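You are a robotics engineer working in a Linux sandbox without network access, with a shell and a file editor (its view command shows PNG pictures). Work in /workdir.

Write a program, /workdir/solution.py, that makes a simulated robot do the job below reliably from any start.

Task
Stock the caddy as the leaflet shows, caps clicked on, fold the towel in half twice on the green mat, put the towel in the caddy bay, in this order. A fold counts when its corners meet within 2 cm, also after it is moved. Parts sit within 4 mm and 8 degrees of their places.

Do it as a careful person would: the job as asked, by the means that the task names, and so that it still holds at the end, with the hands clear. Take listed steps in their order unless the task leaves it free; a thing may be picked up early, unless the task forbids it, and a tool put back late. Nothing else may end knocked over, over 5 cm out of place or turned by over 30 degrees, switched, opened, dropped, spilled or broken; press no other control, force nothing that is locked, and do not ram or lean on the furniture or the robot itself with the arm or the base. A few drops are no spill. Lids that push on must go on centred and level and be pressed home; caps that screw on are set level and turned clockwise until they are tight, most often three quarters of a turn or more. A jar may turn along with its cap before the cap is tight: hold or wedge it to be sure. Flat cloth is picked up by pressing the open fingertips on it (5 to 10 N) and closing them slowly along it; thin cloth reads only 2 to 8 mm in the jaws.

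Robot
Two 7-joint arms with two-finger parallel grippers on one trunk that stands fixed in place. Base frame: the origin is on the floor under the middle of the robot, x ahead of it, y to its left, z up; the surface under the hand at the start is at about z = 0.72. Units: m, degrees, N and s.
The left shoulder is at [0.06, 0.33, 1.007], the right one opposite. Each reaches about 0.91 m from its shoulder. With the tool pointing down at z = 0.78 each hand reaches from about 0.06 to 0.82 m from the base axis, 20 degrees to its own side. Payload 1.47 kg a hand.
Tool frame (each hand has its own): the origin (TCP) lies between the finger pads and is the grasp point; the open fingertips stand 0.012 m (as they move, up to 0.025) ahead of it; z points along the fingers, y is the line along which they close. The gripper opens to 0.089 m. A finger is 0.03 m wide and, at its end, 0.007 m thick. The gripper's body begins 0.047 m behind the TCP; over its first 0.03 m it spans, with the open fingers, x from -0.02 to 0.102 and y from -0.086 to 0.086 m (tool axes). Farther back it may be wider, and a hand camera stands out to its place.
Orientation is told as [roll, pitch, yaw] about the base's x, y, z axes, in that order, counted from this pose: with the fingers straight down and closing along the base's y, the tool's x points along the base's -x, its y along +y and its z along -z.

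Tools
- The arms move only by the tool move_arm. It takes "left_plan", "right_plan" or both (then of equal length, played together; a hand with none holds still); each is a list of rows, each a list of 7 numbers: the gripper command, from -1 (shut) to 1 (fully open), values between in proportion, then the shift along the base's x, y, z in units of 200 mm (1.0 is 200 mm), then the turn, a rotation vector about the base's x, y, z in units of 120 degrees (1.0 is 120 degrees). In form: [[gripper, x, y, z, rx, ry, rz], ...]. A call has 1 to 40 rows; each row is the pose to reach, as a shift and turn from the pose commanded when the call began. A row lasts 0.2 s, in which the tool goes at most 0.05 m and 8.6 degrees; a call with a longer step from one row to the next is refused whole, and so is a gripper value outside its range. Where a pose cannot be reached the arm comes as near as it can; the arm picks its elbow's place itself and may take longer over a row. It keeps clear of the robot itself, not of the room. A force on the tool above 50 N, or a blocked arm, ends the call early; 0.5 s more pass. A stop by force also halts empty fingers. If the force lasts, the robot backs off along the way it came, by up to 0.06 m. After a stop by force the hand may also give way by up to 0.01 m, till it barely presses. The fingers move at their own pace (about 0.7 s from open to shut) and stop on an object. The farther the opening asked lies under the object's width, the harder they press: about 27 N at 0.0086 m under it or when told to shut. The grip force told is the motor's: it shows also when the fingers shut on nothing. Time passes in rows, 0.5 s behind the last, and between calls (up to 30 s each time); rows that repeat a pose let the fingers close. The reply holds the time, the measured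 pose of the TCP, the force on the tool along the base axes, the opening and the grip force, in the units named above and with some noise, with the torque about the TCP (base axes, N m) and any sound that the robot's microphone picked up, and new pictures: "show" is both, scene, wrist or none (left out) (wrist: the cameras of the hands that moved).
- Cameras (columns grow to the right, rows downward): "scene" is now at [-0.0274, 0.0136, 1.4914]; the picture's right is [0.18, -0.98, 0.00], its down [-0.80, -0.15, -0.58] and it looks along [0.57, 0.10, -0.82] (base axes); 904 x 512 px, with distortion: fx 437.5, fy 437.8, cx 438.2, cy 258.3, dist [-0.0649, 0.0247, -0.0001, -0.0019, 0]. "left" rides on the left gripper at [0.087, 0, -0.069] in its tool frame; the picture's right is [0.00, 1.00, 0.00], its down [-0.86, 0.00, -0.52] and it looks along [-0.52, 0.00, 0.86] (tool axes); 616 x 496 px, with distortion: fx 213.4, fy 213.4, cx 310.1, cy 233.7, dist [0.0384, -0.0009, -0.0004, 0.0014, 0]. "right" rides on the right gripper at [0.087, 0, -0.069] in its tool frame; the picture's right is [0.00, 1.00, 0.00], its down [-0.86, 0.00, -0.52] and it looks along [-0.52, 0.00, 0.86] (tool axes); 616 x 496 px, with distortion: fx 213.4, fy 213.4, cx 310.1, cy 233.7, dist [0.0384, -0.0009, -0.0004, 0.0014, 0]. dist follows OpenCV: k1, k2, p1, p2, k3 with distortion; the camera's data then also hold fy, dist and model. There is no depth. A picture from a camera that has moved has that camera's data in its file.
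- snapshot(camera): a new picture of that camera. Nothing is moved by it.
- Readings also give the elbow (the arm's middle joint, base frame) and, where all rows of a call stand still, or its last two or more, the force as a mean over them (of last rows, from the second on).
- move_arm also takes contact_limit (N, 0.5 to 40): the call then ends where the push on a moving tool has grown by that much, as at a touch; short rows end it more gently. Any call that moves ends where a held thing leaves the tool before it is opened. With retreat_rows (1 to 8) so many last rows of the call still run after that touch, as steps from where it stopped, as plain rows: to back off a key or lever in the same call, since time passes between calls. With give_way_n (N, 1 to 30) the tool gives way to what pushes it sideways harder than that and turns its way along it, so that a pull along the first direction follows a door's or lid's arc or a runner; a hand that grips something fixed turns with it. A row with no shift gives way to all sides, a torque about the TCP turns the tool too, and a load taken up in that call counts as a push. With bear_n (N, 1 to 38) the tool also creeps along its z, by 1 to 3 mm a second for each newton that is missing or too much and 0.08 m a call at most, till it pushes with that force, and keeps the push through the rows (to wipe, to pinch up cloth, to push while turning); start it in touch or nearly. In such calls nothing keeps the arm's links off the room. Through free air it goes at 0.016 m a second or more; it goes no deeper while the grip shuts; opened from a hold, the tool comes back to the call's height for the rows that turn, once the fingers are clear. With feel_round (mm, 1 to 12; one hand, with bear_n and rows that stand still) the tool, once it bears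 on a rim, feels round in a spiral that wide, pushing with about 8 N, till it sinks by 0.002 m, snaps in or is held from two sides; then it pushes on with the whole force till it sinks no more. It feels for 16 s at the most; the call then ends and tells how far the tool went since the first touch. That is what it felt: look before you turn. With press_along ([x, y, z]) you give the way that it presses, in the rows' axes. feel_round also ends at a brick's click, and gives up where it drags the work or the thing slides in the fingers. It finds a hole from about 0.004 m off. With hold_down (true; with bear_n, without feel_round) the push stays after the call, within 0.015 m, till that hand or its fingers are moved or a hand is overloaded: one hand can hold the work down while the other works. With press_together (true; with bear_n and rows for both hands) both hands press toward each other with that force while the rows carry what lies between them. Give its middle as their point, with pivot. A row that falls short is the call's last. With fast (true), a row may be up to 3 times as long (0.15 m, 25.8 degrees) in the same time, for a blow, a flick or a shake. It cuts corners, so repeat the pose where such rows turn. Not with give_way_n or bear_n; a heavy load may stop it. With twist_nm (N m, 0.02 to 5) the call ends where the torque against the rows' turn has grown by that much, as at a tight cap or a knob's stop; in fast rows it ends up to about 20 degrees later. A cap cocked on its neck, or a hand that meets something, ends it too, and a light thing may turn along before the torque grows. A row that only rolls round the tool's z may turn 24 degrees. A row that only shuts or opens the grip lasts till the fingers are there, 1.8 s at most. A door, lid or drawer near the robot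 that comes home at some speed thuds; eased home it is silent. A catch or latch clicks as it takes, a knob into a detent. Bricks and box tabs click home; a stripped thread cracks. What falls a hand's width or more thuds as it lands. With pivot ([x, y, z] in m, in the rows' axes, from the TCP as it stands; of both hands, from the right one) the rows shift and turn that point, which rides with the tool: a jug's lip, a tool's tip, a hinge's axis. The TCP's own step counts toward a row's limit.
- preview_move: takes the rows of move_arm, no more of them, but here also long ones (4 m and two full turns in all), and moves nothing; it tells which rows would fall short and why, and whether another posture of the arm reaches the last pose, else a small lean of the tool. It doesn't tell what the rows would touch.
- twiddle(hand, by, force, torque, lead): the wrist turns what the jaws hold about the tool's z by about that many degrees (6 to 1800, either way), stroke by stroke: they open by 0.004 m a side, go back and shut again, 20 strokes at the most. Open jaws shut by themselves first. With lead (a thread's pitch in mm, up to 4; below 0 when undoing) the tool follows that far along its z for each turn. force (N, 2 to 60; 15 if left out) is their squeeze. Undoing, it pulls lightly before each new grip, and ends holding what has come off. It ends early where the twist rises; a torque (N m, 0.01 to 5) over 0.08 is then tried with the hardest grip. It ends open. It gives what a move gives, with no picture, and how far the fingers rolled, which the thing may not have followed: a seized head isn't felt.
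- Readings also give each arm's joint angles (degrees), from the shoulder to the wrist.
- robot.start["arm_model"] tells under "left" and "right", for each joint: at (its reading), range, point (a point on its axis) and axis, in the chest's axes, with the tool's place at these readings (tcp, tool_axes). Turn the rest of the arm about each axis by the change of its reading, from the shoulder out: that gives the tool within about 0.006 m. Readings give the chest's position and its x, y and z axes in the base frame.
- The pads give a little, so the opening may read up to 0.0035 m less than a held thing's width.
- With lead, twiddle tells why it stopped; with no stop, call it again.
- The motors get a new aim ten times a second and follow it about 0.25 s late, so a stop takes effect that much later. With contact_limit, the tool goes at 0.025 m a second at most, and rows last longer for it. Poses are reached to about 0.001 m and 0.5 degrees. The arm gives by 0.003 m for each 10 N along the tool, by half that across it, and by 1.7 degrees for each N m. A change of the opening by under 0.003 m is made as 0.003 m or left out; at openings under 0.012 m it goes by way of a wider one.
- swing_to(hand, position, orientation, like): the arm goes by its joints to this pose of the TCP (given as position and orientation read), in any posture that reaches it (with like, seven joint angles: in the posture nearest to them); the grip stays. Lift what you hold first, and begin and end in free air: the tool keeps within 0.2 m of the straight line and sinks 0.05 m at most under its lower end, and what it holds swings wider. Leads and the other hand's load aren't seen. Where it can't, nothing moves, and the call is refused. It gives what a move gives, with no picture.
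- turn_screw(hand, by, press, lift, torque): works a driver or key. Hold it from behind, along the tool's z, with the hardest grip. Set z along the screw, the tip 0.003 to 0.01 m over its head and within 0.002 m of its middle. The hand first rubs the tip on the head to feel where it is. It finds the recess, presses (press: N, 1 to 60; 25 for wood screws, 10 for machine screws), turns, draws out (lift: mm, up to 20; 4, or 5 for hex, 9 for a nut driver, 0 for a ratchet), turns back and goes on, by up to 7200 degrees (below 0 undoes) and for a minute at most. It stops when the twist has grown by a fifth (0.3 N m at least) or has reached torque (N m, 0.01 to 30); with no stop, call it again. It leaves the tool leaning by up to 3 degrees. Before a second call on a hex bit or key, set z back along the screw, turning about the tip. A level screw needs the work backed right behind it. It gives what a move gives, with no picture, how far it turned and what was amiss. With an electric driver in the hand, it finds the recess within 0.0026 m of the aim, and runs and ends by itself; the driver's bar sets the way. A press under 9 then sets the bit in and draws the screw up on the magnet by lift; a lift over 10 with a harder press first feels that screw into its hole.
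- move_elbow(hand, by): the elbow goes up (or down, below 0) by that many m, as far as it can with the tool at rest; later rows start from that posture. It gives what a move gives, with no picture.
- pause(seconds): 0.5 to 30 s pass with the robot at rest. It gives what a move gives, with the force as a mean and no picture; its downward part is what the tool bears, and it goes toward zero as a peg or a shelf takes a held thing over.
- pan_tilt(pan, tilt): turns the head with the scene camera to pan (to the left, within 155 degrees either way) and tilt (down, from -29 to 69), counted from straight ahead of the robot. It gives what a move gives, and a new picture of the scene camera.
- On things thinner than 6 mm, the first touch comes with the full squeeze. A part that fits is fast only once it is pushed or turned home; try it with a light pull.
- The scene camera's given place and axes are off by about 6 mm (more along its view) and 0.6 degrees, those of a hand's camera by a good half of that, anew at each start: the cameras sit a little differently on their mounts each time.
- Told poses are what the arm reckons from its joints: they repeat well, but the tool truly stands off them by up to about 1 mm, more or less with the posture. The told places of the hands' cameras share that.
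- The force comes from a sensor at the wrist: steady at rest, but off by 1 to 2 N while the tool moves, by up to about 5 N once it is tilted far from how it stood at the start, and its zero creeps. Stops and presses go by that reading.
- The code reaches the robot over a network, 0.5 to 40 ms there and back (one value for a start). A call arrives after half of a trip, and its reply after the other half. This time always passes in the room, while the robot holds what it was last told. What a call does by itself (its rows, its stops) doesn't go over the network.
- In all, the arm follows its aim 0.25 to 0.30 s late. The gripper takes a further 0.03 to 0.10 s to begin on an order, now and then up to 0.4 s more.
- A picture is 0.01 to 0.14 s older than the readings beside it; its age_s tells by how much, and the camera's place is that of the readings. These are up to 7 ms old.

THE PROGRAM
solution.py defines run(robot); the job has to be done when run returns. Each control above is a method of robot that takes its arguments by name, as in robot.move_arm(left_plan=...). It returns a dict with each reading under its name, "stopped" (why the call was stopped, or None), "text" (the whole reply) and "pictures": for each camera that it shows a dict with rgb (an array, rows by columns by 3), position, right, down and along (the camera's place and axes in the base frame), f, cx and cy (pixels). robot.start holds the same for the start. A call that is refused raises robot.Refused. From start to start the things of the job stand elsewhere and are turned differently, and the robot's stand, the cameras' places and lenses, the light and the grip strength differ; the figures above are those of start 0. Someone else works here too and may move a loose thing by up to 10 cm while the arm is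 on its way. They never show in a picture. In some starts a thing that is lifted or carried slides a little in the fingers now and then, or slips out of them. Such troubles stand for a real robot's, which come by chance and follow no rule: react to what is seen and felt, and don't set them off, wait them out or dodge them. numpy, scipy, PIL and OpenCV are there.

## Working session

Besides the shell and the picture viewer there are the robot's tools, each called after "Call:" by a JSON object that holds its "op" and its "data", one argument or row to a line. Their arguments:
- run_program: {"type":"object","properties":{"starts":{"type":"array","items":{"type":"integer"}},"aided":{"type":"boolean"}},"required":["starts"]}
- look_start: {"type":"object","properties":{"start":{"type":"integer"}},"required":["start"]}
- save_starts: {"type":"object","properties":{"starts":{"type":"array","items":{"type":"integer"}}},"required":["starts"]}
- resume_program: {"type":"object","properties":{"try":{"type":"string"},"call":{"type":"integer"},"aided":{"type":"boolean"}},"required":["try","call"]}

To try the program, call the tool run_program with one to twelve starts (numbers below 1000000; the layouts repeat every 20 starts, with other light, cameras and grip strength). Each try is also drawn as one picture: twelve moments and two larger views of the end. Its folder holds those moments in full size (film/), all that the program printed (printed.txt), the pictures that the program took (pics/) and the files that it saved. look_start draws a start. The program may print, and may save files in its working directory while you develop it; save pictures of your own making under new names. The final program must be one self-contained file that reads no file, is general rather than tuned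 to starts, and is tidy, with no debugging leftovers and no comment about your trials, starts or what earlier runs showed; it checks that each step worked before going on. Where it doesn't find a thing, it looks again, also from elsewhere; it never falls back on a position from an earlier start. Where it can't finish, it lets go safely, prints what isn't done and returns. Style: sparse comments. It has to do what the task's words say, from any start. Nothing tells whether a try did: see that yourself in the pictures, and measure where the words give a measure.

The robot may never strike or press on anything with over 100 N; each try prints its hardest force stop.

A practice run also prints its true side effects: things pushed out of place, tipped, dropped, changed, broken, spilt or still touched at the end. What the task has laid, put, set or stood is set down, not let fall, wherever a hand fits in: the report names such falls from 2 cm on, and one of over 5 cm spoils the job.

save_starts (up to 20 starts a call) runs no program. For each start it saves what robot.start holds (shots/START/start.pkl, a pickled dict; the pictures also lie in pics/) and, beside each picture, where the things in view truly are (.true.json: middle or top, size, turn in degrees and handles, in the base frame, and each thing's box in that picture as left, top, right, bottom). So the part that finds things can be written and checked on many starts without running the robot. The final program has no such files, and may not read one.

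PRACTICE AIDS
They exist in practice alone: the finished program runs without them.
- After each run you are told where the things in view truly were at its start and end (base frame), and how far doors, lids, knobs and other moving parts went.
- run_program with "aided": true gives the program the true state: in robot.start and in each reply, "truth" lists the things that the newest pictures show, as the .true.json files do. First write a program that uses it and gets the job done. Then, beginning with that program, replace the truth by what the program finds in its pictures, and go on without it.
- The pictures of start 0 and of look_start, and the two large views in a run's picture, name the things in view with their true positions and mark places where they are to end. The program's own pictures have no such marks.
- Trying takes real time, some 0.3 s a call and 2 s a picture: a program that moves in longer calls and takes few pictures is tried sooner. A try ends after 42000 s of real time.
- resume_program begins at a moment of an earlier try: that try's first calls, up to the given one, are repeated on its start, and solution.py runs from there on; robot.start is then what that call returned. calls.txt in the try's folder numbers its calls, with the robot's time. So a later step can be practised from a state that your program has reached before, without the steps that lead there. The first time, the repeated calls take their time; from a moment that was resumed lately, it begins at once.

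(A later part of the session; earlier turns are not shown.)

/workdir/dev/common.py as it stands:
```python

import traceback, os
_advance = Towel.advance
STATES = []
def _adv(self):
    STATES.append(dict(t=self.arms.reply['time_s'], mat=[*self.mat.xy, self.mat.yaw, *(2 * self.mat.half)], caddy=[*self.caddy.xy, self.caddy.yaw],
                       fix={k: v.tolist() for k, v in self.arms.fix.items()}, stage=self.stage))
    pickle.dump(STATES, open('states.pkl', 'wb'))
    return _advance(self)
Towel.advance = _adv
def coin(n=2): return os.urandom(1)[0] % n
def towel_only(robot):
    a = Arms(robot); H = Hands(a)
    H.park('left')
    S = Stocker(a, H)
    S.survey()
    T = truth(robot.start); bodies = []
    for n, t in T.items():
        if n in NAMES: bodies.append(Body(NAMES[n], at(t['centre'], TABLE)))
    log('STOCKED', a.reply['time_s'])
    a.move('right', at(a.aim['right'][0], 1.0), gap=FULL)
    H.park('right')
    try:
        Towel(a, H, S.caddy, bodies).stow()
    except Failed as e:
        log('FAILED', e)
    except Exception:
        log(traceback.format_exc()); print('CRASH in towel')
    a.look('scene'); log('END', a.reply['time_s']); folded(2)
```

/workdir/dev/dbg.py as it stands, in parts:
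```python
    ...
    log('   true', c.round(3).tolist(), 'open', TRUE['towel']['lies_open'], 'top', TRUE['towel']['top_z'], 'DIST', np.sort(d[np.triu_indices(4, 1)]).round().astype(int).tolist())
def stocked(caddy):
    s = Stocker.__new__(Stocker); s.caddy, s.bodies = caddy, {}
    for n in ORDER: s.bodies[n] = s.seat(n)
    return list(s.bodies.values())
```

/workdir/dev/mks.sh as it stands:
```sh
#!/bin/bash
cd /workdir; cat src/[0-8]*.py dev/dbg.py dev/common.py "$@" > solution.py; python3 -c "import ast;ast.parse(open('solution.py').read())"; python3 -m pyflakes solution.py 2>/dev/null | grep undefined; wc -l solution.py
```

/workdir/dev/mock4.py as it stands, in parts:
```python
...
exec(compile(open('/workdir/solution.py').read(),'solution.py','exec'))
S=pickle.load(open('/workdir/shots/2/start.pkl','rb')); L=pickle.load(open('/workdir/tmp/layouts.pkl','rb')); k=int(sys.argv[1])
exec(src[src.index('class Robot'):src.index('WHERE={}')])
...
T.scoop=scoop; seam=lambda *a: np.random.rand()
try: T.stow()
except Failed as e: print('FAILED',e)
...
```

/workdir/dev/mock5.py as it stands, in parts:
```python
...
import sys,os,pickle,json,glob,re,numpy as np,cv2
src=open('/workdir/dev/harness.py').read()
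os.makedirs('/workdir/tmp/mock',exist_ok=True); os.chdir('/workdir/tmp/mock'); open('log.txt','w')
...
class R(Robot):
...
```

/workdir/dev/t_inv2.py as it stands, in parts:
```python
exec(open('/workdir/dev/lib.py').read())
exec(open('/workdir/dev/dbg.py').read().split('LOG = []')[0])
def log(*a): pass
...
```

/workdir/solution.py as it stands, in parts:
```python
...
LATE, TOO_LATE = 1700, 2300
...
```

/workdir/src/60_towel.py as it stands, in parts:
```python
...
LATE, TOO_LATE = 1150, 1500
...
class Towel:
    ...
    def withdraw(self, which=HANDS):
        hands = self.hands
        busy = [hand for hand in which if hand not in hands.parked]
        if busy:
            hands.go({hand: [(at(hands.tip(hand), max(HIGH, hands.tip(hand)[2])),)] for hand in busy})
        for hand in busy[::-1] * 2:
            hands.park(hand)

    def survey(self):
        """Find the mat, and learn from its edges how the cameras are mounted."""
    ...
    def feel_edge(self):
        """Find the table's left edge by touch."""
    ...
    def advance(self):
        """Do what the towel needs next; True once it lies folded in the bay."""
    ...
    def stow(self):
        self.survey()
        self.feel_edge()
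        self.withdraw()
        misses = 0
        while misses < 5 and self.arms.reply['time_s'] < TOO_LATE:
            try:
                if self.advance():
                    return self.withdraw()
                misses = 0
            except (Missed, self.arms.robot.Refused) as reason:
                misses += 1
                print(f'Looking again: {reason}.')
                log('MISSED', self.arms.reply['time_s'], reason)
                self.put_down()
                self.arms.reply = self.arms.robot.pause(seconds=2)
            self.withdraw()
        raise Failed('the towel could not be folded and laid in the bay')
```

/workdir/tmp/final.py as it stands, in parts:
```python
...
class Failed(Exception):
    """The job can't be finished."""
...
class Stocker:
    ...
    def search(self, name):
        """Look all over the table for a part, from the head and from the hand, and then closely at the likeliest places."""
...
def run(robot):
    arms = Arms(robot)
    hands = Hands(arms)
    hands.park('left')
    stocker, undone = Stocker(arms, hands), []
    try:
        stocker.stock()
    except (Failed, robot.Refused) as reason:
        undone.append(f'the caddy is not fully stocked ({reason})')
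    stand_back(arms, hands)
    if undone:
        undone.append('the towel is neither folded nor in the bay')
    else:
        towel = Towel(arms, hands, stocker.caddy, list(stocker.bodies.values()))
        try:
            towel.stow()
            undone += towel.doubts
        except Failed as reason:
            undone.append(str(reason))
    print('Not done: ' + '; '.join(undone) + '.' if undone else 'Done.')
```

```bash
cd /workdir; python3 - <<'E'
p='/workdir/src/60_towel.py'; s=open(p).read()
old="""        self.survey()
        self.feel_edge()
        self.withdraw()
        misses = 0
        while misses < 5 and self.arms.reply['time_s'] < TOO_LATE:
            try:
                if self.advance():
"""
new="""        self.survey()
        misses = 0
        while misses < 5 and self.arms.reply['time_s'] < TOO_LATE:
            try:
                if self.brink is None:
                    self.feel_edge()
                elif self.advance():
"""
assert old in s; s=s.replace(old,new)
old="""            except (Missed, self.arms.robot.Refused) as reason:
                misses += 1
"""
assert old in s
open(p,'w').write(s)
p='/workdir/src/90_run.py'; s=open(p).read()
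old="""        except Failed as reason:
            undone.append(str(reason))
"""
new="""        except (Failed, robot.Refused) as reason:
            undone.append(f'the towel is not folded and in the bay ({reason})')
"""
assert old in s; s=s.replace(old,new); open(p,'w').write(s)
p='/workdir/src/60_towel.py'; s=open(p).read()
s=s.replace("raise Failed('the towel could not be folded and laid in the bay')","raise Failed('too many attempts went wrong')")
open(p,'w').write(s)
E
python3 dev/final.py; python3 dev/lint.py solution.py | head -3
sed "s#^S=pickle.load#log=lambda *a:print(*a,file=open('log.txt','a'))\nS=pickle.load#; s#^try: T.stow()#_a=T.advance\ndef adv():\n    log('STEP',r.r['time_s'],T.stage); return _a()\nT.advance=adv\ntry: T.stow()#" dev/mock4.py > dev/mock5.py
sed "s#^G\['TRUE'\].*#G['NAMES']={'air duster can':'can','wipes pot':'pot','blue spray bottle':'blue bottle','green spray bottle':'green bottle','swab tube':'swab tube','keyboard brush':'brush','label remover bottle':'remover','blue spray cap':'blue cap','green spray cap':'green cap','red spray cap':'red cap','teal pot lid':'lid'}#" tmp/mock2b.py > tmp/mock2c.py
(timeout 200 python3 dev/mock5.py 2 2>&1 | tail -25) & (timeout 200 python3 tmp/mock2c.py 2 2>&1 | tail -8); wait; timeout 200 python3 dev/mock5.py 9 2>&1 | tail -25
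```

```text
unused: []
2099 lines
undefined self in top
attrs never read set()
long lines 3
Traceback (most recent call last):
  File "/workdir/dev/mock5.py", line 13, in <module>
    T=Towel(A,H,caddy,stocked(caddy)); m=Mat(*L[k]['mat'],0,.46,.40); T.unmoved=lambda o:None
                      ^^^^^^^
NameError: name 'stocked' is not defined. Did you mean: 'Stocker'?
Not done: the caddy is not fully stocked (the can did not stay in its place); the towel is neither folded nor in the bay.
Traceback (most recent call last):
  File "/workdir/dev/mock5.py", line 13, in <module>
    T=Towel(A,H,caddy,stocked(caddy)); m=Mat(*L[k]['mat'],0,.46,.40); T.unmoved=lambda o:None
                      ^^^^^^^
NameError: name 'stocked' is not defined. Did you mean: 'Stocker'?
```

```bash
cd /workdir; grep -rn -A8 "^def stocked" dev/*.py | head -14; python3 - <<'E'
import re,glob
for f in ['dev/dbg.py','dev/common.py','dev/harness.py']:
    s=open(f).read()
    m=re.search(r'^def stocked.*?(?=^\S)',s[:]+'\nx',re.S|re.M) if 'def stocked' in s else None
    if 'def stocked' in s:
        i=s.index('def stocked'); j=re.search(r'\n(?=\S)',s[i:]+'\nx').start(); d=s[i:i+j]
        t=open('dev/mock5.py').read().replace("r=R();",d+"\nr=R();"); open('dev/mock5.py','w').write(t); break
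E
(timeout 200 python3 dev/mock5.py 2 2>&1 | tail -25); timeout 200 python3 dev/mock5.py 9 2>&1 | tail -25
```

```text
dev/dbg.py:108:def stocked(caddy):
dev/dbg.py-109-    s = Stocker.__new__(Stocker); s.caddy, s.bodies = caddy, {}
dev/dbg.py-110-    for n in ORDER: s.bodies[n] = s.seat(n)
dev/dbg.py-111-    return list(s.bodies.values())
1375.2999999999988
STEP 22.3 loose
STEP 141.7 loose
STEP 176.5 strip
STEP 266.40000000000026 packet
STEP 291.80000000000024 spoilt
STEP 414.3 loose
STEP 449.09999999999997 strip
STEP 509.8000000000001 packet
STEP 535.2000000000003 spoilt
STEP 657.7000000000003 loose
STEP 692.5000000000002 strip
STEP 753.1999999999997 packet
STEP 778.5999999999998 spoilt
STEP 901.0999999999998 loose
STEP 935.8999999999997 strip
STEP 1025.7999999999988 packet
STEP 1051.199999999999 spoilt
STEP 1173.6999999999998 loose
STEP 1208.5 strip
STEP 1290.1999999999994 packet
STEP 1365.8999999999987 stowed

1364.9999999999989
STEP 22.3 loose
STEP 141.7 loose
STEP 176.5 strip
STEP 258.00000000000017 packet
STEP 283.40000000000015 spoilt
STEP 405.8999999999999 loose
STEP 440.6999999999999 strip
STEP 511.90000000000003 packet
STEP 537.1000000000001 spoilt
STEP 659.6000000000001 loose
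STEP 694.4000000000001 strip
STEP 763.2999999999994 packet
STEP 788.6999999999995 spoilt
STEP 911.1999999999995 loose
STEP 945.9999999999994 strip
STEP 1006.6999999999989 packet
STEP 1031.899999999999 spoilt
STEP 1154.3999999999999 loose
STEP 1189.2 strip
STEP 1279.0999999999992 packet
STEP 1355.5999999999988 stowed
```

```bash
cd /workdir; cp solution.py old/final_v20.py
```

```text
(no output)
```

Call:
{"op": "run_program", "data": {
  "starts": [440,441,442,443,444,445,446,447,448,449,450,451]
}}

```text
start 440: the program ran to its end; ended at 714 s after 372 calls; force stops 0; side effects: none; picture: runs/059_start440/film.png
truly, at the start (base frame, m): cleaning caddy middle [0.64, -0.042, 0.738], turned -91.0 degrees; air duster can middle [0.457, 0.109, 0.8], turned -141.0 degrees; wipes pot middle [0.469, -0.127, 0.761], turned 5.0 degrees; blue spray bottle middle [0.367, 0.034, 0.772], turned 158.0 degrees; green spray bottle middle [0.481, 0.011, 0.772], turned -17.0 degrees; swab tube middle [0.387, 0.1, 0.759], turned 162.0 degrees; keyboard brush middle [0.346, -0.156, 0.76], turned -71.0 degrees; label remover bottle middle [0.323, 0.108, 0.757], turned -101.0 degrees; blue spray cap middle [0.344, -0.104, 0.733], turned 50.0 degrees; green spray cap middle [0.372, -0.278, 0.733], turned -128.0 degrees; red spray cap middle [0.436, -0.066, 0.733], turned -24.0 degrees; teal pot lid middle [0.407, -0.209, 0.728], turned 98.0 degrees; towel middle [0.52, 0.37, 0.741], its own corners [[0.562, 0.406, 0.723], [0.575, 0.302, 0.741], [0.547, 0.266, 0.723], [0.405, 0.326, 0.723]], 25% lying open; green mat top [0.56, 0.35, 0.722], turned -90.0 degrees; caddy bay top [0.64, 0.028, 0.725], turned -91.0 degrees
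truly, at the end (base frame, m): cleaning caddy middle [0.64, -0.042, 0.738], turned -90.0 degrees; air duster can middle [0.712, -0.111, 0.805], turned -142.0 degrees; wipes pot middle [0.71, -0.181, 0.766], turned 4.0 degrees; blue spray bottle middle [0.64, -0.111, 0.777], turned 159.0 degrees; green spray bottle middle [0.639, -0.181, 0.777], turned -17.0 degrees; swab tube middle [0.569, -0.099, 0.764], turned 162.0 degrees; keyboard brush middle [0.568, -0.145, 0.765], turned -72.0 degrees; label remover bottle middle [0.569, -0.191, 0.762], turned -101.0 degrees; blue spray cap middle [0.64, -0.111, 0.821], turned 4.0 degrees; green spray cap middle [0.639, -0.181, 0.821], turned -127.0 degrees; red spray cap middle [0.712, -0.111, 0.878], turned -26.0 degrees; teal pot lid middle [0.71, -0.181, 0.804], turned 98.0 degrees; towel middle [0.635, 0.031, 0.729], its own corners [[0.568, -0.058, 0.726], [0.578, -0.057, 0.735], [0.567, -0.05, 0.734], [0.57, -0.057, 0.728]], 26% lying open; green mat top [0.56, 0.35, 0.722], turned -90.0 degrees; caddy bay top [0.64, 0.028, 0.725], turned -90.0 degrees
Done.

start 441: the program ran to its end; ended at 785 s after 409 calls; force stops 0; side effects: none; picture: runs/059_start441/film.png
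truly, at the start (base frame, m): cleaning caddy middle [0.688, -0.146, 0.738], turned -92.0 degrees; air duster can middle [0.489, 0.053, 0.8], turned -48.0 degrees; wipes pot middle [0.478, -0.197, 0.761], turned 5.0 degrees; blue spray bottle middle [0.466, -0.106, 0.772], turned 170.0 degrees; green spray bottle middle [0.515, -0.035, 0.772], turned 105.0 degrees; swab tube middle [0.454, -0.033, 0.759], turned -104.0 degrees; keyboard brush middle [0.376, -0.101, 0.76], turned -109.0 degrees; label remover bottle middle [0.381, 0.051, 0.757], turned -56.0 degrees; blue spray cap middle [0.405, -0.231, 0.733], turned 77.0 degrees; green spray cap middle [0.384, -0.161, 0.733], turned -41.0 degrees; red spray cap middle [0.402, -0.306, 0.733], turned -13.0 degrees; teal pot lid middle [0.52, -0.3, 0.728], turned -87.0 degrees; towel middle [0.614, 0.317, 0.738], its own corners [[0.626, 0.364, 0.723], [0.71, 0.255, 0.723], [0.718, 0.245, 0.723], [0.47, 0.278, 0.723]], 31% lying open; green mat top [0.61, 0.3, 0.722], turned -90.0 degrees; caddy bay top [0.69, -0.076, 0.725], turned -92.0 degrees
truly, at the end (base frame, m): cleaning caddy middle [0.688, -0.146, 0.738], turned -92.0 degrees; air duster can middle [0.758, -0.217, 0.805], turned -48.0 degrees; wipes pot middle [0.754, -0.289, 0.766], turned 6.0 degrees; blue spray bottle middle [0.687, -0.215, 0.777], turned 170.0 degrees; green spray bottle middle [0.683, -0.286, 0.777], turned 105.0 degrees; swab tube middle [0.617, -0.202, 0.764], turned -104.0 degrees; keyboard brush middle [0.614, -0.247, 0.765], turned 97.0 degrees; label remover bottle middle [0.613, -0.293, 0.762], turned -56.0 degrees; blue spray cap middle [0.687, -0.215, 0.821], turned 99.0 degrees; green spray cap middle [0.683, -0.286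, 0.821], turned -41.0 degrees; red spray cap middle [0.758, -0.217, 0.878], turned -42.0 degrees; teal pot lid middle [0.754, -0.289, 0.804], turned -71.0 degrees; towel middle [0.69, -0.075, 0.73], its own corners [[0.618, -0.16, 0.728], [0.623, -0.158, 0.736], [0.615, -0.153, 0.734], [0.615, -0.154, 0.727]], 25% lying open; green mat top [0.61, 0.3, 0.722], turned -90.0 degrees; caddy bay top [0.69, -0.076, 0.725], turned -92.0 degrees
Looking again: the brush slipped out.
Done.

start 442: the program ran to its end; ended at 709 s after 364 calls; force stops 0; side effects: none; picture: runs/059_start442/film.png
truly, at the start (base frame, m): cleaning caddy middle [0.645, -0.17, 0.738], turned -88.0 degrees; air duster can middle [0.42, 0.004, 0.8], turned -12.0 degrees; wipes pot middle [0.436, -0.22, 0.761], turned 5.0 degrees; blue spray bottle middle [0.393, -0.152, 0.772], turned -2.0 degrees; green spray bottle middle [0.479, -0.127, 0.772], turned -2.0 degrees; swab tube middle [0.351, -0.301, 0.759], turned 92.0 degrees; keyboard brush middle [0.384, -0.356, 0.76], turned -135.0 degrees; label remover bottle middle [0.39, -0.065, 0.757], turned 38.0 degrees; blue spray cap middle [0.34, -0.101, 0.733], turned 177.0 degrees; green spray cap middle [0.37, -0.242, 0.733], turned -146.0 degrees; red spray cap middle [0.327, -0.353, 0.733], turned -12.0 degrees; teal pot lid middle [0.472, -0.326, 0.728], turned -70.0 degrees; towel middle [0.505, 0.295, 0.74], its own corners [[0.535, 0.346, 0.723], [0.598, 0.261, 0.76], [0.581, 0.204, 0.723], [0.371, 0.29, 0.723]], 30% lying open; green mat top [0.56, 0.25, 0.722], turned -90.0 degrees; caddy bay top [0.643, -0.1, 0.725], turned -88.0 degrees
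truly, at the end (base frame, m): cleaning caddy middle [0.645, -0.17, 0.738], turned -88.0 degrees; air duster can middle [0.719, -0.237, 0.805], turned -14.0 degrees; wipes pot middle [0.72, -0.307, 0.766], turned 4.0 degrees; blue spray bottle middle [0.647, -0.239, 0.777], turned -1.0 degrees; green spray bottle middle [0.649, -0.309, 0.777], turned -2.0 degrees; swab tube middle [0.575, -0.229, 0.764], turned 107.0 degrees; keyboard brush middle [0.577, -0.275, 0.765], turned -135.0 degrees; label remover bottle middle [0.579, -0.321, 0.762], turned 43.0 degrees; blue spray cap middle [0.647, -0.239, 0.821], turned 176.0 degrees; green spray cap middle [0.649, -0.309, 0.821], turned -151.0 degrees; red spray cap middle [0.719, -0.237, 0.878], turned 66.0 degrees; teal pot lid middle [0.72, -0.307, 0.804], turned -66.0 degrees; towel middle [0.637, -0.1, 0.734], its own corners [[0.575, -0.188, 0.729], [0.578, -0.183, 0.734], [0.572, -0.178, 0.732], [0.571, -0.176, 0.726]], 23% lying open; green mat top [0.56, 0.25, 0.722], turned -90.0 degrees; caddy bay top [0.643, -0.1, 0.725], turned -88.0 degrees
Done.

start 443: the program ran to its end; ended at 707 s after 365 calls; force stops 0; side effects: none; picture: runs/059_start443/film.png
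truly, at the start (base frame, m): cleaning caddy middle [0.641, -0.196, 0.738], turned -93.0 degrees; air duster can middle [0.468, -0.001, 0.8], turned 73.0 degrees; wipes pot middle [0.439, -0.258, 0.761], turned 18.0 degrees; blue spray bottle middle [0.473, -0.161, 0.772], turned -34.0 degrees; green spray bottle middle [0.407, -0.075, 0.772], turned 11.0 degrees; swab tube middle [0.347, -0.109, 0.759], turned -91.0 degrees; keyboard brush middle [0.395, -0.354, 0.76], turned -154.0 degrees; label remover bottle middle [0.465, -0.101, 0.757], turned 14.0 degrees; blue spray cap middle [0.333, -0.241, 0.733], turned 173.0 degrees; green spray cap middle [0.455, -0.341, 0.733], turned 17.0 degrees; red spray cap middle [0.407, -0.164, 0.733], turned -59.0 degrees; teal pot lid middle [0.332, -0.345, 0.728], turned -174.0 degrees; towel middle [0.565, 0.224, 0.74], its own corners [[0.59, 0.273, 0.723], [0.652, 0.198, 0.754], [0.633, 0.128, 0.723], [0.428, 0.217, 0.723]], 29% lying open; green mat top [0.56, 0.25, 0.722], turned -90.0 degrees; caddy bay top [0.645, -0.126, 0.725], turned -93.0 degrees
truly, at the end (base frame, m): cleaning caddy middle [0.64, -0.195, 0.738], turned -93.0 degrees; air duster can middle [0.708, -0.267, 0.805], turned 73.0 degrees; wipes pot middle [0.704, -0.338, 0.766], turned 18.0 degrees; blue spray bottle middle [0.636, -0.264, 0.777], turned -34.0 degrees; green spray bottle middle [0.633, -0.334, 0.777], turned 12.0 degrees; swab tube middle [0.566, -0.249, 0.764], turned -90.0 degrees; keyboard brush middle [0.564, -0.295, 0.765], turned -154.0 degrees; label remover bottle middle [0.562, -0.34, 0.762], turned 14.0 degrees; blue spray cap middle [0.636, -0.264, 0.821], turned 173.0 degrees; green spray cap middle [0.633, -0.334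, 0.821], turned 18.0 degrees; red spray cap middle [0.708, -0.267, 0.878], turned -59.0 degrees; teal pot lid middle [0.704, -0.338, 0.804], turned 156.0 degrees; towel middle [0.636, -0.135, 0.732], its own corners [[0.566, -0.208, 0.728], [0.571, -0.204, 0.733], [0.564, -0.201, 0.731], [0.563, -0.205, 0.729]], 23% lying open; green mat top [0.56, 0.25, 0.722], turned -90.0 degrees; caddy bay top [0.644, -0.125, 0.725], turned -93.0 degrees
Looking again: the pot is not where it was.
Done.

start 444: the program ran to its end; ended at 705 s after 368 calls; force stops 0; side effects: none; picture: runs/059_start444/film.png
truly, at the start (base frame, m): cleaning caddy middle [0.712, -0.107, 0.738], turned -90.0 degrees; air duster can middle [0.504, 0.025, 0.8], turned -10.0 degrees; wipes pot middle [0.51, -0.196, 0.761], turned 1.0 degrees; blue spray bottle middle [0.426, -0.161, 0.772], turned 122.0 degrees; green spray bottle middle [0.491, -0.116, 0.772], turned -172.0 degrees; swab tube middle [0.429, 0.027, 0.759], turned 146.0 degrees; keyboard brush middle [0.558, -0.055, 0.76], turned -102.0 degrees; label remover bottle middle [0.433, -0.075, 0.757], turned -59.0 degrees; blue spray cap middle [0.378, 0.045, 0.733], turned -86.0 degrees; green spray cap middle [0.376, -0.075, 0.733], turned 171.0 degrees; red spray cap middle [0.404, -0.221, 0.733], turned 87.0 degrees; teal pot lid middle [0.417, -0.298, 0.728], turned -109.0 degrees; towel middle [0.621, 0.333, 0.74], its own corners [[0.655, 0.371, 0.723], [0.702, 0.286, 0.728], [0.678, 0.247, 0.726], [0.483, 0.344, 0.723]], 30% lying open; green mat top [0.61, 0.3, 0.722], turned -90.0 degrees; caddy bay top [0.712, -0.037, 0.725], turned -90.0 degrees
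truly, at the end (base frame, m): cleaning caddy middle [0.713, -0.108, 0.738], turned -90.0 degrees; air duster can middle [0.786, -0.176, 0.805], turned -10.0 degrees; wipes pot middle [0.785, -0.247, 0.766], turned 2.0 degrees; blue spray bottle middle [0.714, -0.177, 0.777], turned 122.0 degrees; green spray bottle middle [0.714, -0.247, 0.777], turned -173.0 degrees; swab tube middle [0.644, -0.166, 0.764], turned 146.0 degrees; keyboard brush middle [0.642, -0.212, 0.765], turned -103.0 degrees; label remover bottle middle [0.642, -0.257, 0.762], turned -59.0 degrees; blue spray cap middle [0.714, -0.177, 0.821], turned -87.0 degrees; green spray cap middle [0.714, -0.247, 0.821], turned 171.0 degrees; red spray cap middle [0.786, -0.176, 0.878], turned 57.0 degrees; teal pot lid middle [0.785, -0.247, 0.804], turned -109.0 degrees; towel middle [0.701, -0.056, 0.733], its own corners [[0.636, -0.138, 0.726], [0.64, -0.132, 0.737], [0.633, -0.125, 0.734], [0.632, -0.131, 0.733]], 24% lying open; green mat top [0.61, 0.3, 0.722], turned -90.0 degrees; caddy bay top [0.712, -0.038, 0.725], turned -90.0 degrees
Done.

start 445: the program ran to its end; ended at 1531 s after 765 calls; force stops 0; side effects: none; picture: runs/059_start445/film.png
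truly, at the start (base frame, m): cleaning caddy middle [0.7, -0.185, 0.738], turned -89.0 degrees; air duster can middle [0.458, -0.03, 0.8], turned -7.0 degrees; wipes pot middle [0.449, -0.215, 0.761], turned -173.0 degrees; blue spray bottle middle [0.54, -0.165, 0.772], turned -4.0 degrees; green spray bottle middle [0.473, -0.101, 0.772], turned 92.0 degrees; swab tube middle [0.428, -0.155, 0.759], turned -88.0 degrees; keyboard brush middle [0.49, -0.297, 0.76], turned 47.0 degrees; label remover bottle middle [0.39, -0.03, 0.757], turned 13.0 degrees; blue spray cap middle [0.523, -0.03, 0.733], turned -146.0 degrees; green spray cap middle [0.517, -0.238, 0.733], turned 106.0 degrees; red spray cap middle [0.408, -0.314, 0.733], turned -41.0 degrees; teal pot lid middle [0.49, -0.371, 0.728], turned 178.0 degrees; towel middle [0.615, 0.231, 0.74], its own corners [[0.645, 0.286, 0.723], [0.687, 0.172, 0.748], [0.696, 0.148, 0.723], [0.453, 0.239, 0.723]], 32% lying open; green mat top [0.61, 0.25, 0.722], turned -90.0 degrees; caddy bay top [0.699, -0.115, 0.725], turned -89.0 degrees
truly, at the end (base frame, m): cleaning caddy middle [0.7, -0.185, 0.738], turned -89.0 degrees; air duster can middle [0.773, -0.252, 0.805], turned -7.0 degrees; wipes pot middle [0.774, -0.323, 0.766], turned -173.0 degrees; blue spray bottle middle [0.702, -0.254, 0.777], turned -4.0 degrees; green spray bottle middle [0.702, -0.323, 0.777], turned 93.0 degrees; swab tube middle [0.63, -0.243, 0.764], turned -88.0 degrees; keyboard brush middle [0.631, -0.289, 0.765], turned 47.0 degrees; label remover bottle middle [0.633, -0.334, 0.762], turned 12.0 degrees; blue spray cap middle [0.702, -0.254, 0.821], turned -148.0 degrees; green spray cap middle [0.702, -0.323, 0.821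], turned 75.0 degrees; red spray cap middle [0.773, -0.252, 0.878], turned -61.0 degrees; teal pot lid middle [0.774, -0.323, 0.804], turned 178.0 degrees; towel middle [0.701, -0.124, 0.736], its own corners [[0.626, -0.191, 0.736], [0.626, -0.189, 0.728], [0.626, -0.203, 0.728], [0.651, -0.182, 0.733]], 21% lying open; green mat top [0.61, 0.25, 0.722], turned -90.0 degrees; caddy bay top [0.699, -0.115, 0.725], turned -89.0 degrees
Not done: the towel is not folded and in the bay (too many attempts went wrong).

start 446: the program ran to its end; ended at 693 s after 372 calls; force stops 0; side effects: none; picture: runs/059_start446/film.png
truly, at the start (base frame, m): cleaning caddy middle [0.735, -0.253, 0.738], turned -86.0 degrees; air duster can middle [0.465, -0.091, 0.8], turned 73.0 degrees; wipes pot middle [0.559, -0.374, 0.761], turned -7.0 degrees; blue spray bottle middle [0.554, -0.262, 0.772], turned -156.0 degrees; green spray bottle middle [0.55, -0.121, 0.772], turned -168.0 degrees; swab tube middle [0.481, -0.355, 0.759], turned -14.0 degrees; keyboard brush middle [0.423, -0.186, 0.76], turned -38.0 degrees; label remover bottle middle [0.487, -0.176, 0.757], turned -178.0 degrees; blue spray cap middle [0.555, -0.185, 0.733], turned 131.0 degrees; green spray cap middle [0.489, -0.267, 0.733], turned -48.0 degrees; red spray cap middle [0.446, -0.414, 0.733], turned -52.0 degrees; teal pot lid middle [0.557, -0.458, 0.728], turned -10.0 degrees; towel middle [0.63, 0.098, 0.74], its own corners [[0.65, 0.141, 0.723], [0.716, 0.068, 0.752], [0.704, 0.002, 0.723], [0.507, 0.107, 0.723]], 29% lying open; green mat top [0.66, 0.15, 0.722], turned -90.0 degrees; caddy bay top [0.729, -0.184, 0.725], turned -86.0 degrees
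truly, at the end (base frame, m): cleaning caddy middle [0.735, -0.253, 0.738], turned -86.0 degrees; air duster can middle [0.812, -0.316, 0.805], turned 73.0 degrees; wipes pot middle [0.816, -0.387, 0.766], turned -6.0 degrees; blue spray bottle middle [0.74, -0.322, 0.777], turned -156.0 degrees; green spray bottle middle [0.746, -0.392, 0.777], turned -168.0 degrees; swab tube middle [0.669, -0.316, 0.764], turned -14.0 degrees; keyboard brush middle [0.672, -0.362, 0.765], turned -38.0 degrees; label remover bottle middle [0.676, -0.408, 0.762], turned -178.0 degrees; blue spray cap middle [0.74, -0.322, 0.821], turned 130.0 degrees; green spray cap middle [0.746, -0.392, 0.821], turned -43.0 degrees; red spray cap middle [0.812, -0.316, 0.878], turned -53.0 degrees; teal pot lid middle [0.816, -0.387, 0.804], turned -9.0 degrees; towel middle [0.721, -0.196, 0.73], its own corners [[0.653, -0.286, 0.726], [0.655, -0.279, 0.732], [0.647, -0.27, 0.732], [0.646, -0.271, 0.731]], 26% lying open; green mat top [0.66, 0.15, 0.722], turned -90.0 degrees; caddy bay top [0.729, -0.184, 0.725], turned -86.0 degrees
Done.

start 447: the program ran to its end; ended at 728 s after 388 calls; force stops 0; side effects: none; picture: runs/059_start447/film.png
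truly, at the start (base frame, m): cleaning caddy middle [0.694, -0.186, 0.738], turned -93.0 degrees; air duster can middle [0.514, -0.045, 0.8], turned -14.0 degrees; wipes pot middle [0.498, -0.289, 0.761], turned -5.0 degrees; blue spray bottle middle [0.427, -0.218, 0.772], turned 80.0 degrees; green spray bottle middle [0.452, -0.132, 0.772], turned 78.0 degrees; swab tube middle [0.519, -0.204, 0.759], turned 115.0 degrees; keyboard brush middle [0.381, -0.153, 0.76], turned -125.0 degrees; label remover bottle middle [0.42, 0.007, 0.757], turned 17.0 degrees; blue spray cap middle [0.43, -0.053, 0.733], turned -65.0 degrees; green spray cap middle [0.379, -0.075, 0.733], turned 72.0 degrees; red spray cap middle [0.4, -0.333, 0.733], turned -71.0 degrees; teal pot lid middle [0.5, -0.373, 0.728], turned 121.0 degrees; towel middle [0.593, 0.273, 0.74], its own corners [[0.629, 0.301, 0.723], [0.66, 0.211, 0.732], [0.618, 0.168, 0.723], [0.485, 0.355, 0.723]], 29% lying open; green mat top [0.61, 0.25, 0.722], turned -90.0 degrees; caddy bay top [0.698, -0.116, 0.725], turned -93.0 degrees
truly, at the end (base frame, m): cleaning caddy middle [0.694, -0.186, 0.738], turned -93.0 degrees; air duster can middle [0.763, -0.258, 0.805], turned -14.0 degrees; wipes pot middle [0.758, -0.329, 0.766], turned -5.0 degrees; blue spray bottle middle [0.691, -0.255, 0.777], turned 79.0 degrees; green spray bottle middle [0.688, -0.325, 0.777], turned 78.0 degrees; swab tube middle [0.622, -0.239, 0.764], turned 115.0 degrees; keyboard brush middle [0.619, -0.285, 0.765], turned -125.0 degrees; label remover bottle middle [0.617, -0.331, 0.762], turned 17.0 degrees; blue spray cap middle [0.691, -0.255, 0.821], turned -79.0 degrees; green spray cap middle [0.688, -0.325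, 0.821], turned 72.0 degrees; red spray cap middle [0.763, -0.258, 0.878], turned -101.0 degrees; teal pot lid middle [0.758, -0.329, 0.804], turned 121.0 degrees; towel middle [0.692, -0.113, 0.729], its own corners [[0.622, -0.203, 0.731], [0.628, -0.197, 0.735], [0.62, -0.19, 0.733], [0.618, -0.193, 0.728]], 26% lying open; green mat top [0.61, 0.25, 0.722], turned -90.0 degrees; caddy bay top [0.698, -0.116, 0.725], turned -93.0 degrees
Looking again: the blue bottle did not go in.
Done.

start 448: the program ran to its end; ended at 678 s after 369 calls; force stops 0; side effects: none; picture: runs/059_start448/film.png
truly, at the start (base frame, m): cleaning caddy middle [0.638, -0.165, 0.738], turned -88.0 degrees; air duster can middle [0.377, 0.002, 0.8], turned 124.0 degrees; wipes pot middle [0.443, -0.32, 0.761], turned -26.0 degrees; blue spray bottle middle [0.433, -0.203, 0.772], turned 13.0 degrees; green spray bottle middle [0.388, -0.142, 0.772], turned -102.0 degrees; swab tube middle [0.328, -0.196, 0.759], turned 0.0 degrees; keyboard brush middle [0.343, -0.383, 0.76], turned -32.0 degrees; label remover bottle middle [0.464, -0.116, 0.757], turned -108.0 degrees; blue spray cap middle [0.468, -0.065, 0.733], turned -107.0 degrees; green spray cap middle [0.326, -0.141, 0.733], turned -110.0 degrees; red spray cap middle [0.469, 0.011, 0.733], turned -165.0 degrees; teal pot lid middle [0.35, -0.312, 0.728], turned -27.0 degrees; towel middle [0.502, 0.231, 0.74], its own corners [[0.535, 0.274, 0.723], [0.56, 0.139, 0.723], [0.549, 0.127, 0.723], [0.354, 0.28, 0.723]], 31% lying open; green mat top [0.56, 0.25, 0.722], turned -90.0 degrees; caddy bay top [0.635, -0.095, 0.725], turned -88.0 degrees
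truly, at the end (base frame, m): cleaning caddy middle [0.638, -0.165, 0.738], turned -88.0 degrees; air duster can middle [0.713, -0.23, 0.805], turned 123.0 degrees; wipes pot middle [0.715, -0.3, 0.766], turned -27.0 degrees; blue spray bottle middle [0.642, -0.234, 0.777], turned 13.0 degrees; green spray bottle middle [0.644, -0.304, 0.777], turned -105.0 degrees; swab tube middle [0.57, -0.224, 0.764], turned 1.0 degrees; keyboard brush middle [0.572, -0.271, 0.765], turned -33.0 degrees; label remover bottle middle [0.574, -0.317, 0.762], turned -108.0 degrees; blue spray cap middle [0.642, -0.234, 0.821], turned -144.0 degrees; green spray cap middle [0.644, -0.304, 0.821], turned -155.0 degrees; red spray cap middle [0.713, -0.23, 0.878], turned -165.0 degrees; teal pot lid middle [0.715, -0.3, 0.804], turned -27.0 degrees; towel middle [0.631, -0.1, 0.735], its own corners [[0.567, -0.183, 0.729], [0.574, -0.179, 0.737], [0.565, -0.176, 0.735], [0.564, -0.178, 0.728]], 23% lying open; green mat top [0.56, 0.25, 0.722], turned -90.0 degrees; caddy bay top [0.635, -0.095, 0.725], turned -88.0 degrees
Done.

start 449: the program ran to its end; ended at 755 s after 398 calls; force stops 0; side effects: none; picture: runs/059_start449/film.png
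truly, at the start (base frame, m): cleaning caddy middle [0.631, -0.169, 0.738], turned 88.0 degrees; air duster can middle [0.461, 0.017, 0.8], turned -13.0 degrees; wipes pot middle [0.429, -0.263, 0.761], turned 1.0 degrees; blue spray bottle middle [0.391, -0.149, 0.772], turned -78.0 degrees; green spray bottle middle [0.466, -0.053, 0.772], turned -83.0 degrees; swab tube middle [0.394, -0.005, 0.759], turned -16.0 degrees; keyboard brush middle [0.354, -0.305, 0.76], turned -98.0 degrees; label remover bottle middle [0.354, -0.091, 0.757], turned -143.0 degrees; blue spray cap middle [0.481, -0.135, 0.733], turned 1.0 degrees; green spray cap middle [0.336, -0.21, 0.733], turned 55.0 degrees; red spray cap middle [0.321, -0.372, 0.733], turned -138.0 degrees; teal pot lid middle [0.445, -0.343, 0.728], turned -147.0 degrees; towel middle [0.544, 0.229, 0.745], its own corners [[0.581, 0.255, 0.723], [0.578, 0.144, 0.744], [0.582, 0.116, 0.725], [0.492, 0.307, 0.79]], 21% lying open; green mat top [0.56, 0.25, 0.722], turned -90.0 degrees; caddy bay top [0.629, -0.239, 0.725], turned 88.0 degrees
truly, at the end (base frame, m): cleaning caddy middle [0.632, -0.169, 0.738], turned 88.0 degrees; air duster can middle [0.563, -0.098, 0.805], turned -14.0 degrees; wipes pot middle [0.563, -0.028, 0.766], turned 1.0 degrees; green spray bottle middle [0.637, -0.03, 0.777], turned -83.0 degrees; swab tube middle [0.705, -0.115, 0.764], turned -16.0 degrees; keyboard brush middle [0.705, -0.068, 0.765], turned -98.0 degrees; label remover bottle middle [0.707, -0.022, 0.762], turned -143.0 degrees; blue spray cap middle [0.634, -0.101, 0.821], turned -1.0 degrees; green spray cap middle [0.637, -0.03, 0.821], turned 62.0 degrees; red spray cap middle [0.563, -0.098,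 0.878], turned -154.0 degrees; teal pot lid middle [0.563, -0.028, 0.804], turned -146.0 degrees; towel middle [0.655, -0.228, 0.729], its own corners [[0.739, -0.171, 0.733], [0.743, -0.175, 0.726], [0.743, -0.168, 0.728], [0.74, -0.162, 0.73]], 26% lying open; green mat top [0.56, 0.25, 0.722], turned -90.0 degrees; caddy bay top [0.629, -0.239, 0.725], turned 88.0 degrees
Done.

start 450: the program ran to its end; ended at 723 s after 384 calls; force stops 0; side effects: none; picture: runs/059_start450/film.png
truly, at the start (base frame, m): cleaning caddy middle [0.755, -0.104, 0.738], turned -89.0 degrees; air duster can middle [0.54, 0.046, 0.8], turned -5.0 degrees; wipes pot middle [0.565, -0.176, 0.761], turned -11.0 degrees; blue spray bottle middle [0.568, -0.1, 0.772], turned -2.0 degrees; green spray bottle middle [0.56, -0.028, 0.772], turned -45.0 degrees; swab tube middle [0.438, -0.042, 0.759], turned 131.0 degrees; keyboard brush middle [0.481, -0.299, 0.76], turned 176.0 degrees; label remover bottle middle [0.469, 0.014, 0.757], turned 67.0 degrees; blue spray cap middle [0.5, -0.192, 0.733], turned 155.0 degrees; green spray cap middle [0.486, -0.122, 0.733], turned -139.0 degrees; red spray cap middle [0.43, -0.222, 0.733], turned -71.0 degrees; teal pot lid middle [0.544, -0.27, 0.728], turned -122.0 degrees; towel middle [0.651, 0.348, 0.741], its own corners [[0.686, 0.389, 0.723], [0.717, 0.287, 0.736], [0.708, 0.254, 0.723], [0.525, 0.357, 0.723]], 28% lying open; green mat top [0.66, 0.3, 0.722], turned -90.0 degrees; caddy bay top [0.753, -0.034, 0.725], turned -89.0 degrees
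truly, at the end (base frame, m): cleaning caddy middle [0.755, -0.104, 0.738], turned -89.0 degrees; air duster can middle [0.829, -0.172, 0.805], turned -5.0 degrees; wipes pot middle [0.829, -0.242, 0.766], turned -10.0 degrees; blue spray bottle middle [0.757, -0.173, 0.777], turned -2.0 degrees; green spray bottle middle [0.759, -0.243, 0.777], turned -61.0 degrees; swab tube middle [0.686, -0.164, 0.764], turned 131.0 degrees; keyboard brush middle [0.687, -0.208, 0.765], turned 176.0 degrees; label remover bottle middle [0.688, -0.254, 0.762], turned 67.0 degrees; blue spray cap middle [0.757, -0.173, 0.821], turned 155.0 degrees; green spray cap middle [0.759, -0.243, 0.821], turned -141.0 degrees; red spray cap middle [0.829, -0.172, 0.878], turned -75.0 degrees; teal pot lid middle [0.829, -0.242, 0.804], turned 164.0 degrees; towel middle [0.726, -0.05, 0.732], its own corners [[0.664, -0.137, 0.741], [0.664, -0.133, 0.734], [0.649, -0.123, 0.732], [0.654, -0.13, 0.727]], 25% lying open; green mat top [0.66, 0.3, 0.722], turned -90.0 degrees; caddy bay top [0.753, -0.034, 0.725], turned -89.0 degrees
Done.

start 451: the program ran to its end; ended at 1092 s after 576 calls; force stops 0; side effects: none; picture: runs/059_start451/film.png
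truly, at the start (base frame, m): cleaning caddy middle [0.648, -0.208, 0.738], turned -92.0 degrees; air duster can middle [0.444, -0.073, 0.8], turned 5.0 degrees; wipes pot middle [0.465, -0.314, 0.761], turned 143.0 degrees; blue spray bottle middle [0.389, -0.174, 0.772], turned 22.0 degrees; green spray bottle middle [0.466, -0.202, 0.772], turned -15.0 degrees; swab tube middle [0.411, -0.233, 0.759], turned -4.0 degrees; keyboard brush middle [0.387, -0.323, 0.76], turned -53.0 degrees; label remover bottle middle [0.459, -0.138, 0.757], turned -73.0 degrees; blue spray cap middle [0.348, -0.09, 0.733], turned 55.0 degrees; green spray cap middle [0.335, -0.405, 0.733], turned -4.0 degrees; red spray cap middle [0.347, -0.239, 0.733], turned 142.0 degrees; teal pot lid middle [0.43, -0.395, 0.728], turned 97.0 degrees; towel middle [0.527, 0.119, 0.74], its own corners [[0.548, 0.159, 0.723], [0.592, 0.056, 0.742], [0.606, 0.028, 0.729], [0.427, 0.14, 0.723]], 27% lying open; green mat top [0.56, 0.2, 0.722], turned -90.0 degrees; caddy bay top [0.65, -0.138, 0.725], turned -92.0 degrees
truly, at the end (base frame, m): cleaning caddy middle [0.647, -0.208, 0.738], turned -92.0 degrees; air duster can middle [0.717, -0.279, 0.805], turned 5.0 degrees; wipes pot middle [0.714, -0.35, 0.766], turned 143.0 degrees; blue spray bottle middle [0.646, -0.277, 0.777], turned 29.0 degrees; green spray bottle middle [0.643, -0.347, 0.777], turned -9.0 degrees; swab tube middle [0.575, -0.263, 0.764], turned -4.0 degrees; keyboard brush middle [0.573, -0.309, 0.765], turned -144.0 degrees; label remover bottle middle [0.572, -0.354, 0.762], turned -73.0 degrees; blue spray cap middle [0.646, -0.277, 0.821], turned 58.0 degrees; green spray cap middle [0.643, -0.347, 0.821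], turned -3.0 degrees; red spray cap middle [0.717, -0.279, 0.878], turned 66.0 degrees; teal pot lid middle [0.714, -0.35, 0.804], turned 86.0 degrees; towel middle [0.624, -0.152, 0.73], its own corners [[0.553, -0.23, 0.735], [0.558, -0.229, 0.74], [0.565, -0.229, 0.747], [0.556, -0.235, 0.726]], 26% lying open; green mat top [0.56, 0.2, 0.722], turned -90.0 degrees; caddy bay top [0.65, -0.138, 0.725], turned -92.0 degrees
Looking again: the green bottle slipped out.
Looking again: the brush slipped out.
Done.
```

```bash
cd /workdir; cat > dev/judge.py <<'E'
import numpy as np
E={440:[[0.568,-0.058,0.726],[0.578,-0.057,0.735],[0.567,-0.05,0.734],[0.57,-0.057,0.728]],
441:[[0.618,-0.16,0.728],[0.623,-0.158,0.736],[0.615,-0.153,0.734],[0.615,-0.154,0.727]],
442:[[0.575,-0.188,0.729],[0.578,-0.183,0.734],[0.572,-0.178,0.732],[0.571,-0.176,0.726]],
443:[[0.566,-0.208,0.728],[0.571,-0.204,0.733],[0.564,-0.201,0.731],[0.563,-0.205,0.729]],
444:[[0.636,-0.138,0.726],[0.64,-0.132,0.737],[0.633,-0.125,0.734],[0.632,-0.131,0.733]],
445:[[0.626,-0.191,0.736],[0.626,-0.189,0.728],[0.626,-0.203,0.728],[0.651,-0.182,0.733]],
446:[[0.653,-0.286,0.726],[0.655,-0.279,0.732],[0.647,-0.27,0.732],[0.646,-0.271,0.731]],
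447:[[0.622,-0.203,0.731],[0.628,-0.197,0.735],[0.62,-0.19,0.733],[0.618,-0.193,0.728]],
448:[[0.567,-0.183,0.729],[0.574,-0.179,0.737],[0.565,-0.176,0.735],[0.564,-0.178,0.728]],
449:[[0.739,-0.171,0.733],[0.743,-0.175,0.726],[0.743,-0.168,0.728],[0.74,-0.162,0.73]],
450:[[0.664,-0.137,0.741],[0.664,-0.133,0.734],[0.649,-0.123,0.732],[0.654,-0.13,0.727]],
451:[[0.553,-0.23,0.735],[0.558,-0.229,0.74],[0.565,-0.229,0.747],[0.556,-0.235,0.726]]}
for k,c in E.items():
    c=np.array(c); f=lambda i,j,n=3:round(1000*np.linalg.norm((c[i]-c[j])[:n]),1)
    print(k,'adjacent',[f(i,(i+1)%4) for i in range(4)],'diagonal',[f(0,2),f(1,3)],'2D max',max(f(i,j,2) for i in range(4) for j in range(4)))
E
python3 dev/judge.py; ls runs/059_start445 runs/059_start445/pics | head -30; ls runs/059_start445/pics | wc -l; for s in 445 451; do awk '{print $2,$4}' runs/059_start$s/calls.txt | grep snapshot | awk '{printf "%s ",$1}'; echo; done
```

```text
440 adjacent [np.float64(13.5), np.float64(13.1), np.float64(9.7), np.float64(3.0)] diagonal [np.float64(11.4), np.float64(10.6)] 2D max 13.0
441 adjacent [np.float64(9.6), np.float64(9.6), np.float64(7.1), np.float64(6.8)] diagonal [np.float64(9.7), np.float64(12.7)] 2D max 9.4
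442 adjacent [np.float64(7.7), np.float64(8.1), np.float64(6.4), np.float64(13.0)] diagonal [np.float64(10.9), np.float64(12.7)] 2D max 12.6
443 adjacent [np.float64(8.1), np.float64(7.9), np.float64(4.6), np.float64(4.4)] diagonal [np.float64(7.9), np.float64(9.0)] 2D max 8.1
444 adjacent [np.float64(13.2), np.float64(10.3), np.float64(6.2), np.float64(10.7)] diagonal [np.float64(15.6), np.float64(9.0)] 2D max 13.3
445 adjacent [np.float64(8.2), np.float64(14.0), np.float64(33.0), np.float64(26.7)] diagonal [np.float64(14.4), np.float64(26.4)] 2D max 32.6
446 adjacent [np.float64(9.4), np.float64(12.0), np.float64(1.7), np.float64(17.3)] diagonal [np.float64(18.1), np.float64(12.1)] 2D max 17.1
447 adjacent [np.float64(9.4), np.float64(10.8), np.float64(6.2), np.float64(11.2)] diagonal [np.float64(13.3), np.float64(12.8)] 2D max 13.2
448 adjacent [np.float64(11.4), np.float64(9.7), np.float64(7.3), np.float64(5.9)] diagonal [np.float64(9.4), np.float64(13.5)] 2D max 10.0
449 adjacent [np.float64(9.0), np.float64(7.3), np.float64(7.0), np.float64(9.5)] diagonal [np.float64(7.1), np.float64(13.9)] 2D max 13.3
450 adjacent [np.float64(8.1), np.float64(18.1), np.float64(9.9), np.float64(18.6)] diagonal [np.float64(22.4), np.float64(12.6)] 2D max 20.5
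451 adjacent [np.float64(7.1), np.float64(9.9), np.float64(23.6), np.float64(10.7)] diagonal [np.float64(17.0), np.float64(15.4)] 2D max 12.0
runs/059_start445:
calls.txt
film
film.png
pics
printed.txt
solution.py

runs/059_start445/pics:
000_left.json
000_left.png
000_right.json
000_right.png
000_scene.json
000_scene.png
004_scene.json
004_scene.png
008_right.json
008_right.png
010_right.json
010_right.png
012_right.json
012_right.png
015_right.json
015_right.png
017_right.json
017_right.png
019_right.json
019_right.png
022_right.json
280
6.1 12.5 14.0 16.5 19.4 22.6 24.1 25.7 28.7 31.0 33.3 39.6 40.6 60.1 61.0 82.2 83.1 110.0 110.9 136.9 137.8 160.8 161.7 182.0 182.9 206.5 207.5 232.6 233.6 252.2 253.1 270.9 271.8 288.1 291.6 295.1 298.5 300.3 303.0 305.4 313.2 316.7 319.3 339.7 345.1 366.1 375.9 397.4 404.1 423.0 430.1 488.3 498.0 498.1 502.1 502.1 502.2 528.9 536.6 536.7 548.8 548.9 561.6 561.7 574.5 574.6 586.1 586.2 618.4 624.0 636.3 641.3 649.7 654.1 688.9 705.1 707.1 733.5 751.1 753.3 778.2 785.3 804.1 812.1 862.6 871.5 871.5 876.0 876.1 876.1 904.5 912.0 912.1 924.9 925.0 936.2 936.3 947.7 947.8 960.9 961.0 994.0 999.9 1012.1 1017.2 1025.6 1075.8 1108.3 1108.3 1163.6 1173.5 1194.4 1200.1 1225.9 1232.4 1273.6 1283.1 1283.2 1287.0 1287.1 1287.2 1323.4 1331.1 1331.2 1343.2 1343.2 1355.5 1355.6 1367.1 1367.2 1378.5 1378.5 1437.0 1443.3 1456.2 1459.7 1491.4 
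6.1 12.3 13.7 16.1 19.0 22.0 23.5 25.1 28.0 30.3 32.5 46.4 47.2 64.9 65.8 91.6 92.5 117.0 117.9 143.1 144.0 154.2 156.4 158.6 163.7 164.6 184.7 185.5 207.5 208.3 234.2 235.1 277.4 278.2 294.6 295.5 304.2 306.4 308.7 314.9 318.2 321.4 329.0 329.9 346.0 349.2 352.4 357.9 358.7 376.6 377.5 392.9 396.4 399.8 402.5 405.2 407.8 410.9 418.7 421.4 424.6 446.2 452.5 472.1 482.2 504.7 509.4 529.1 535.3 583.8 589.1 611.3 622.0 645.0 650.5 674.1 681.2 724.6 730.6 751.0 761.1 780.4 786.1 807.2 814.5 855.6 862.2 862.3 865.9 865.9 865.9 892.5 900.7 900.8 912.5 912.6 923.6 923.6 956.0 961.5 974.8 979.9 987.8 1018.4 1061.8 1069.0 1077.6 1085.7 
```

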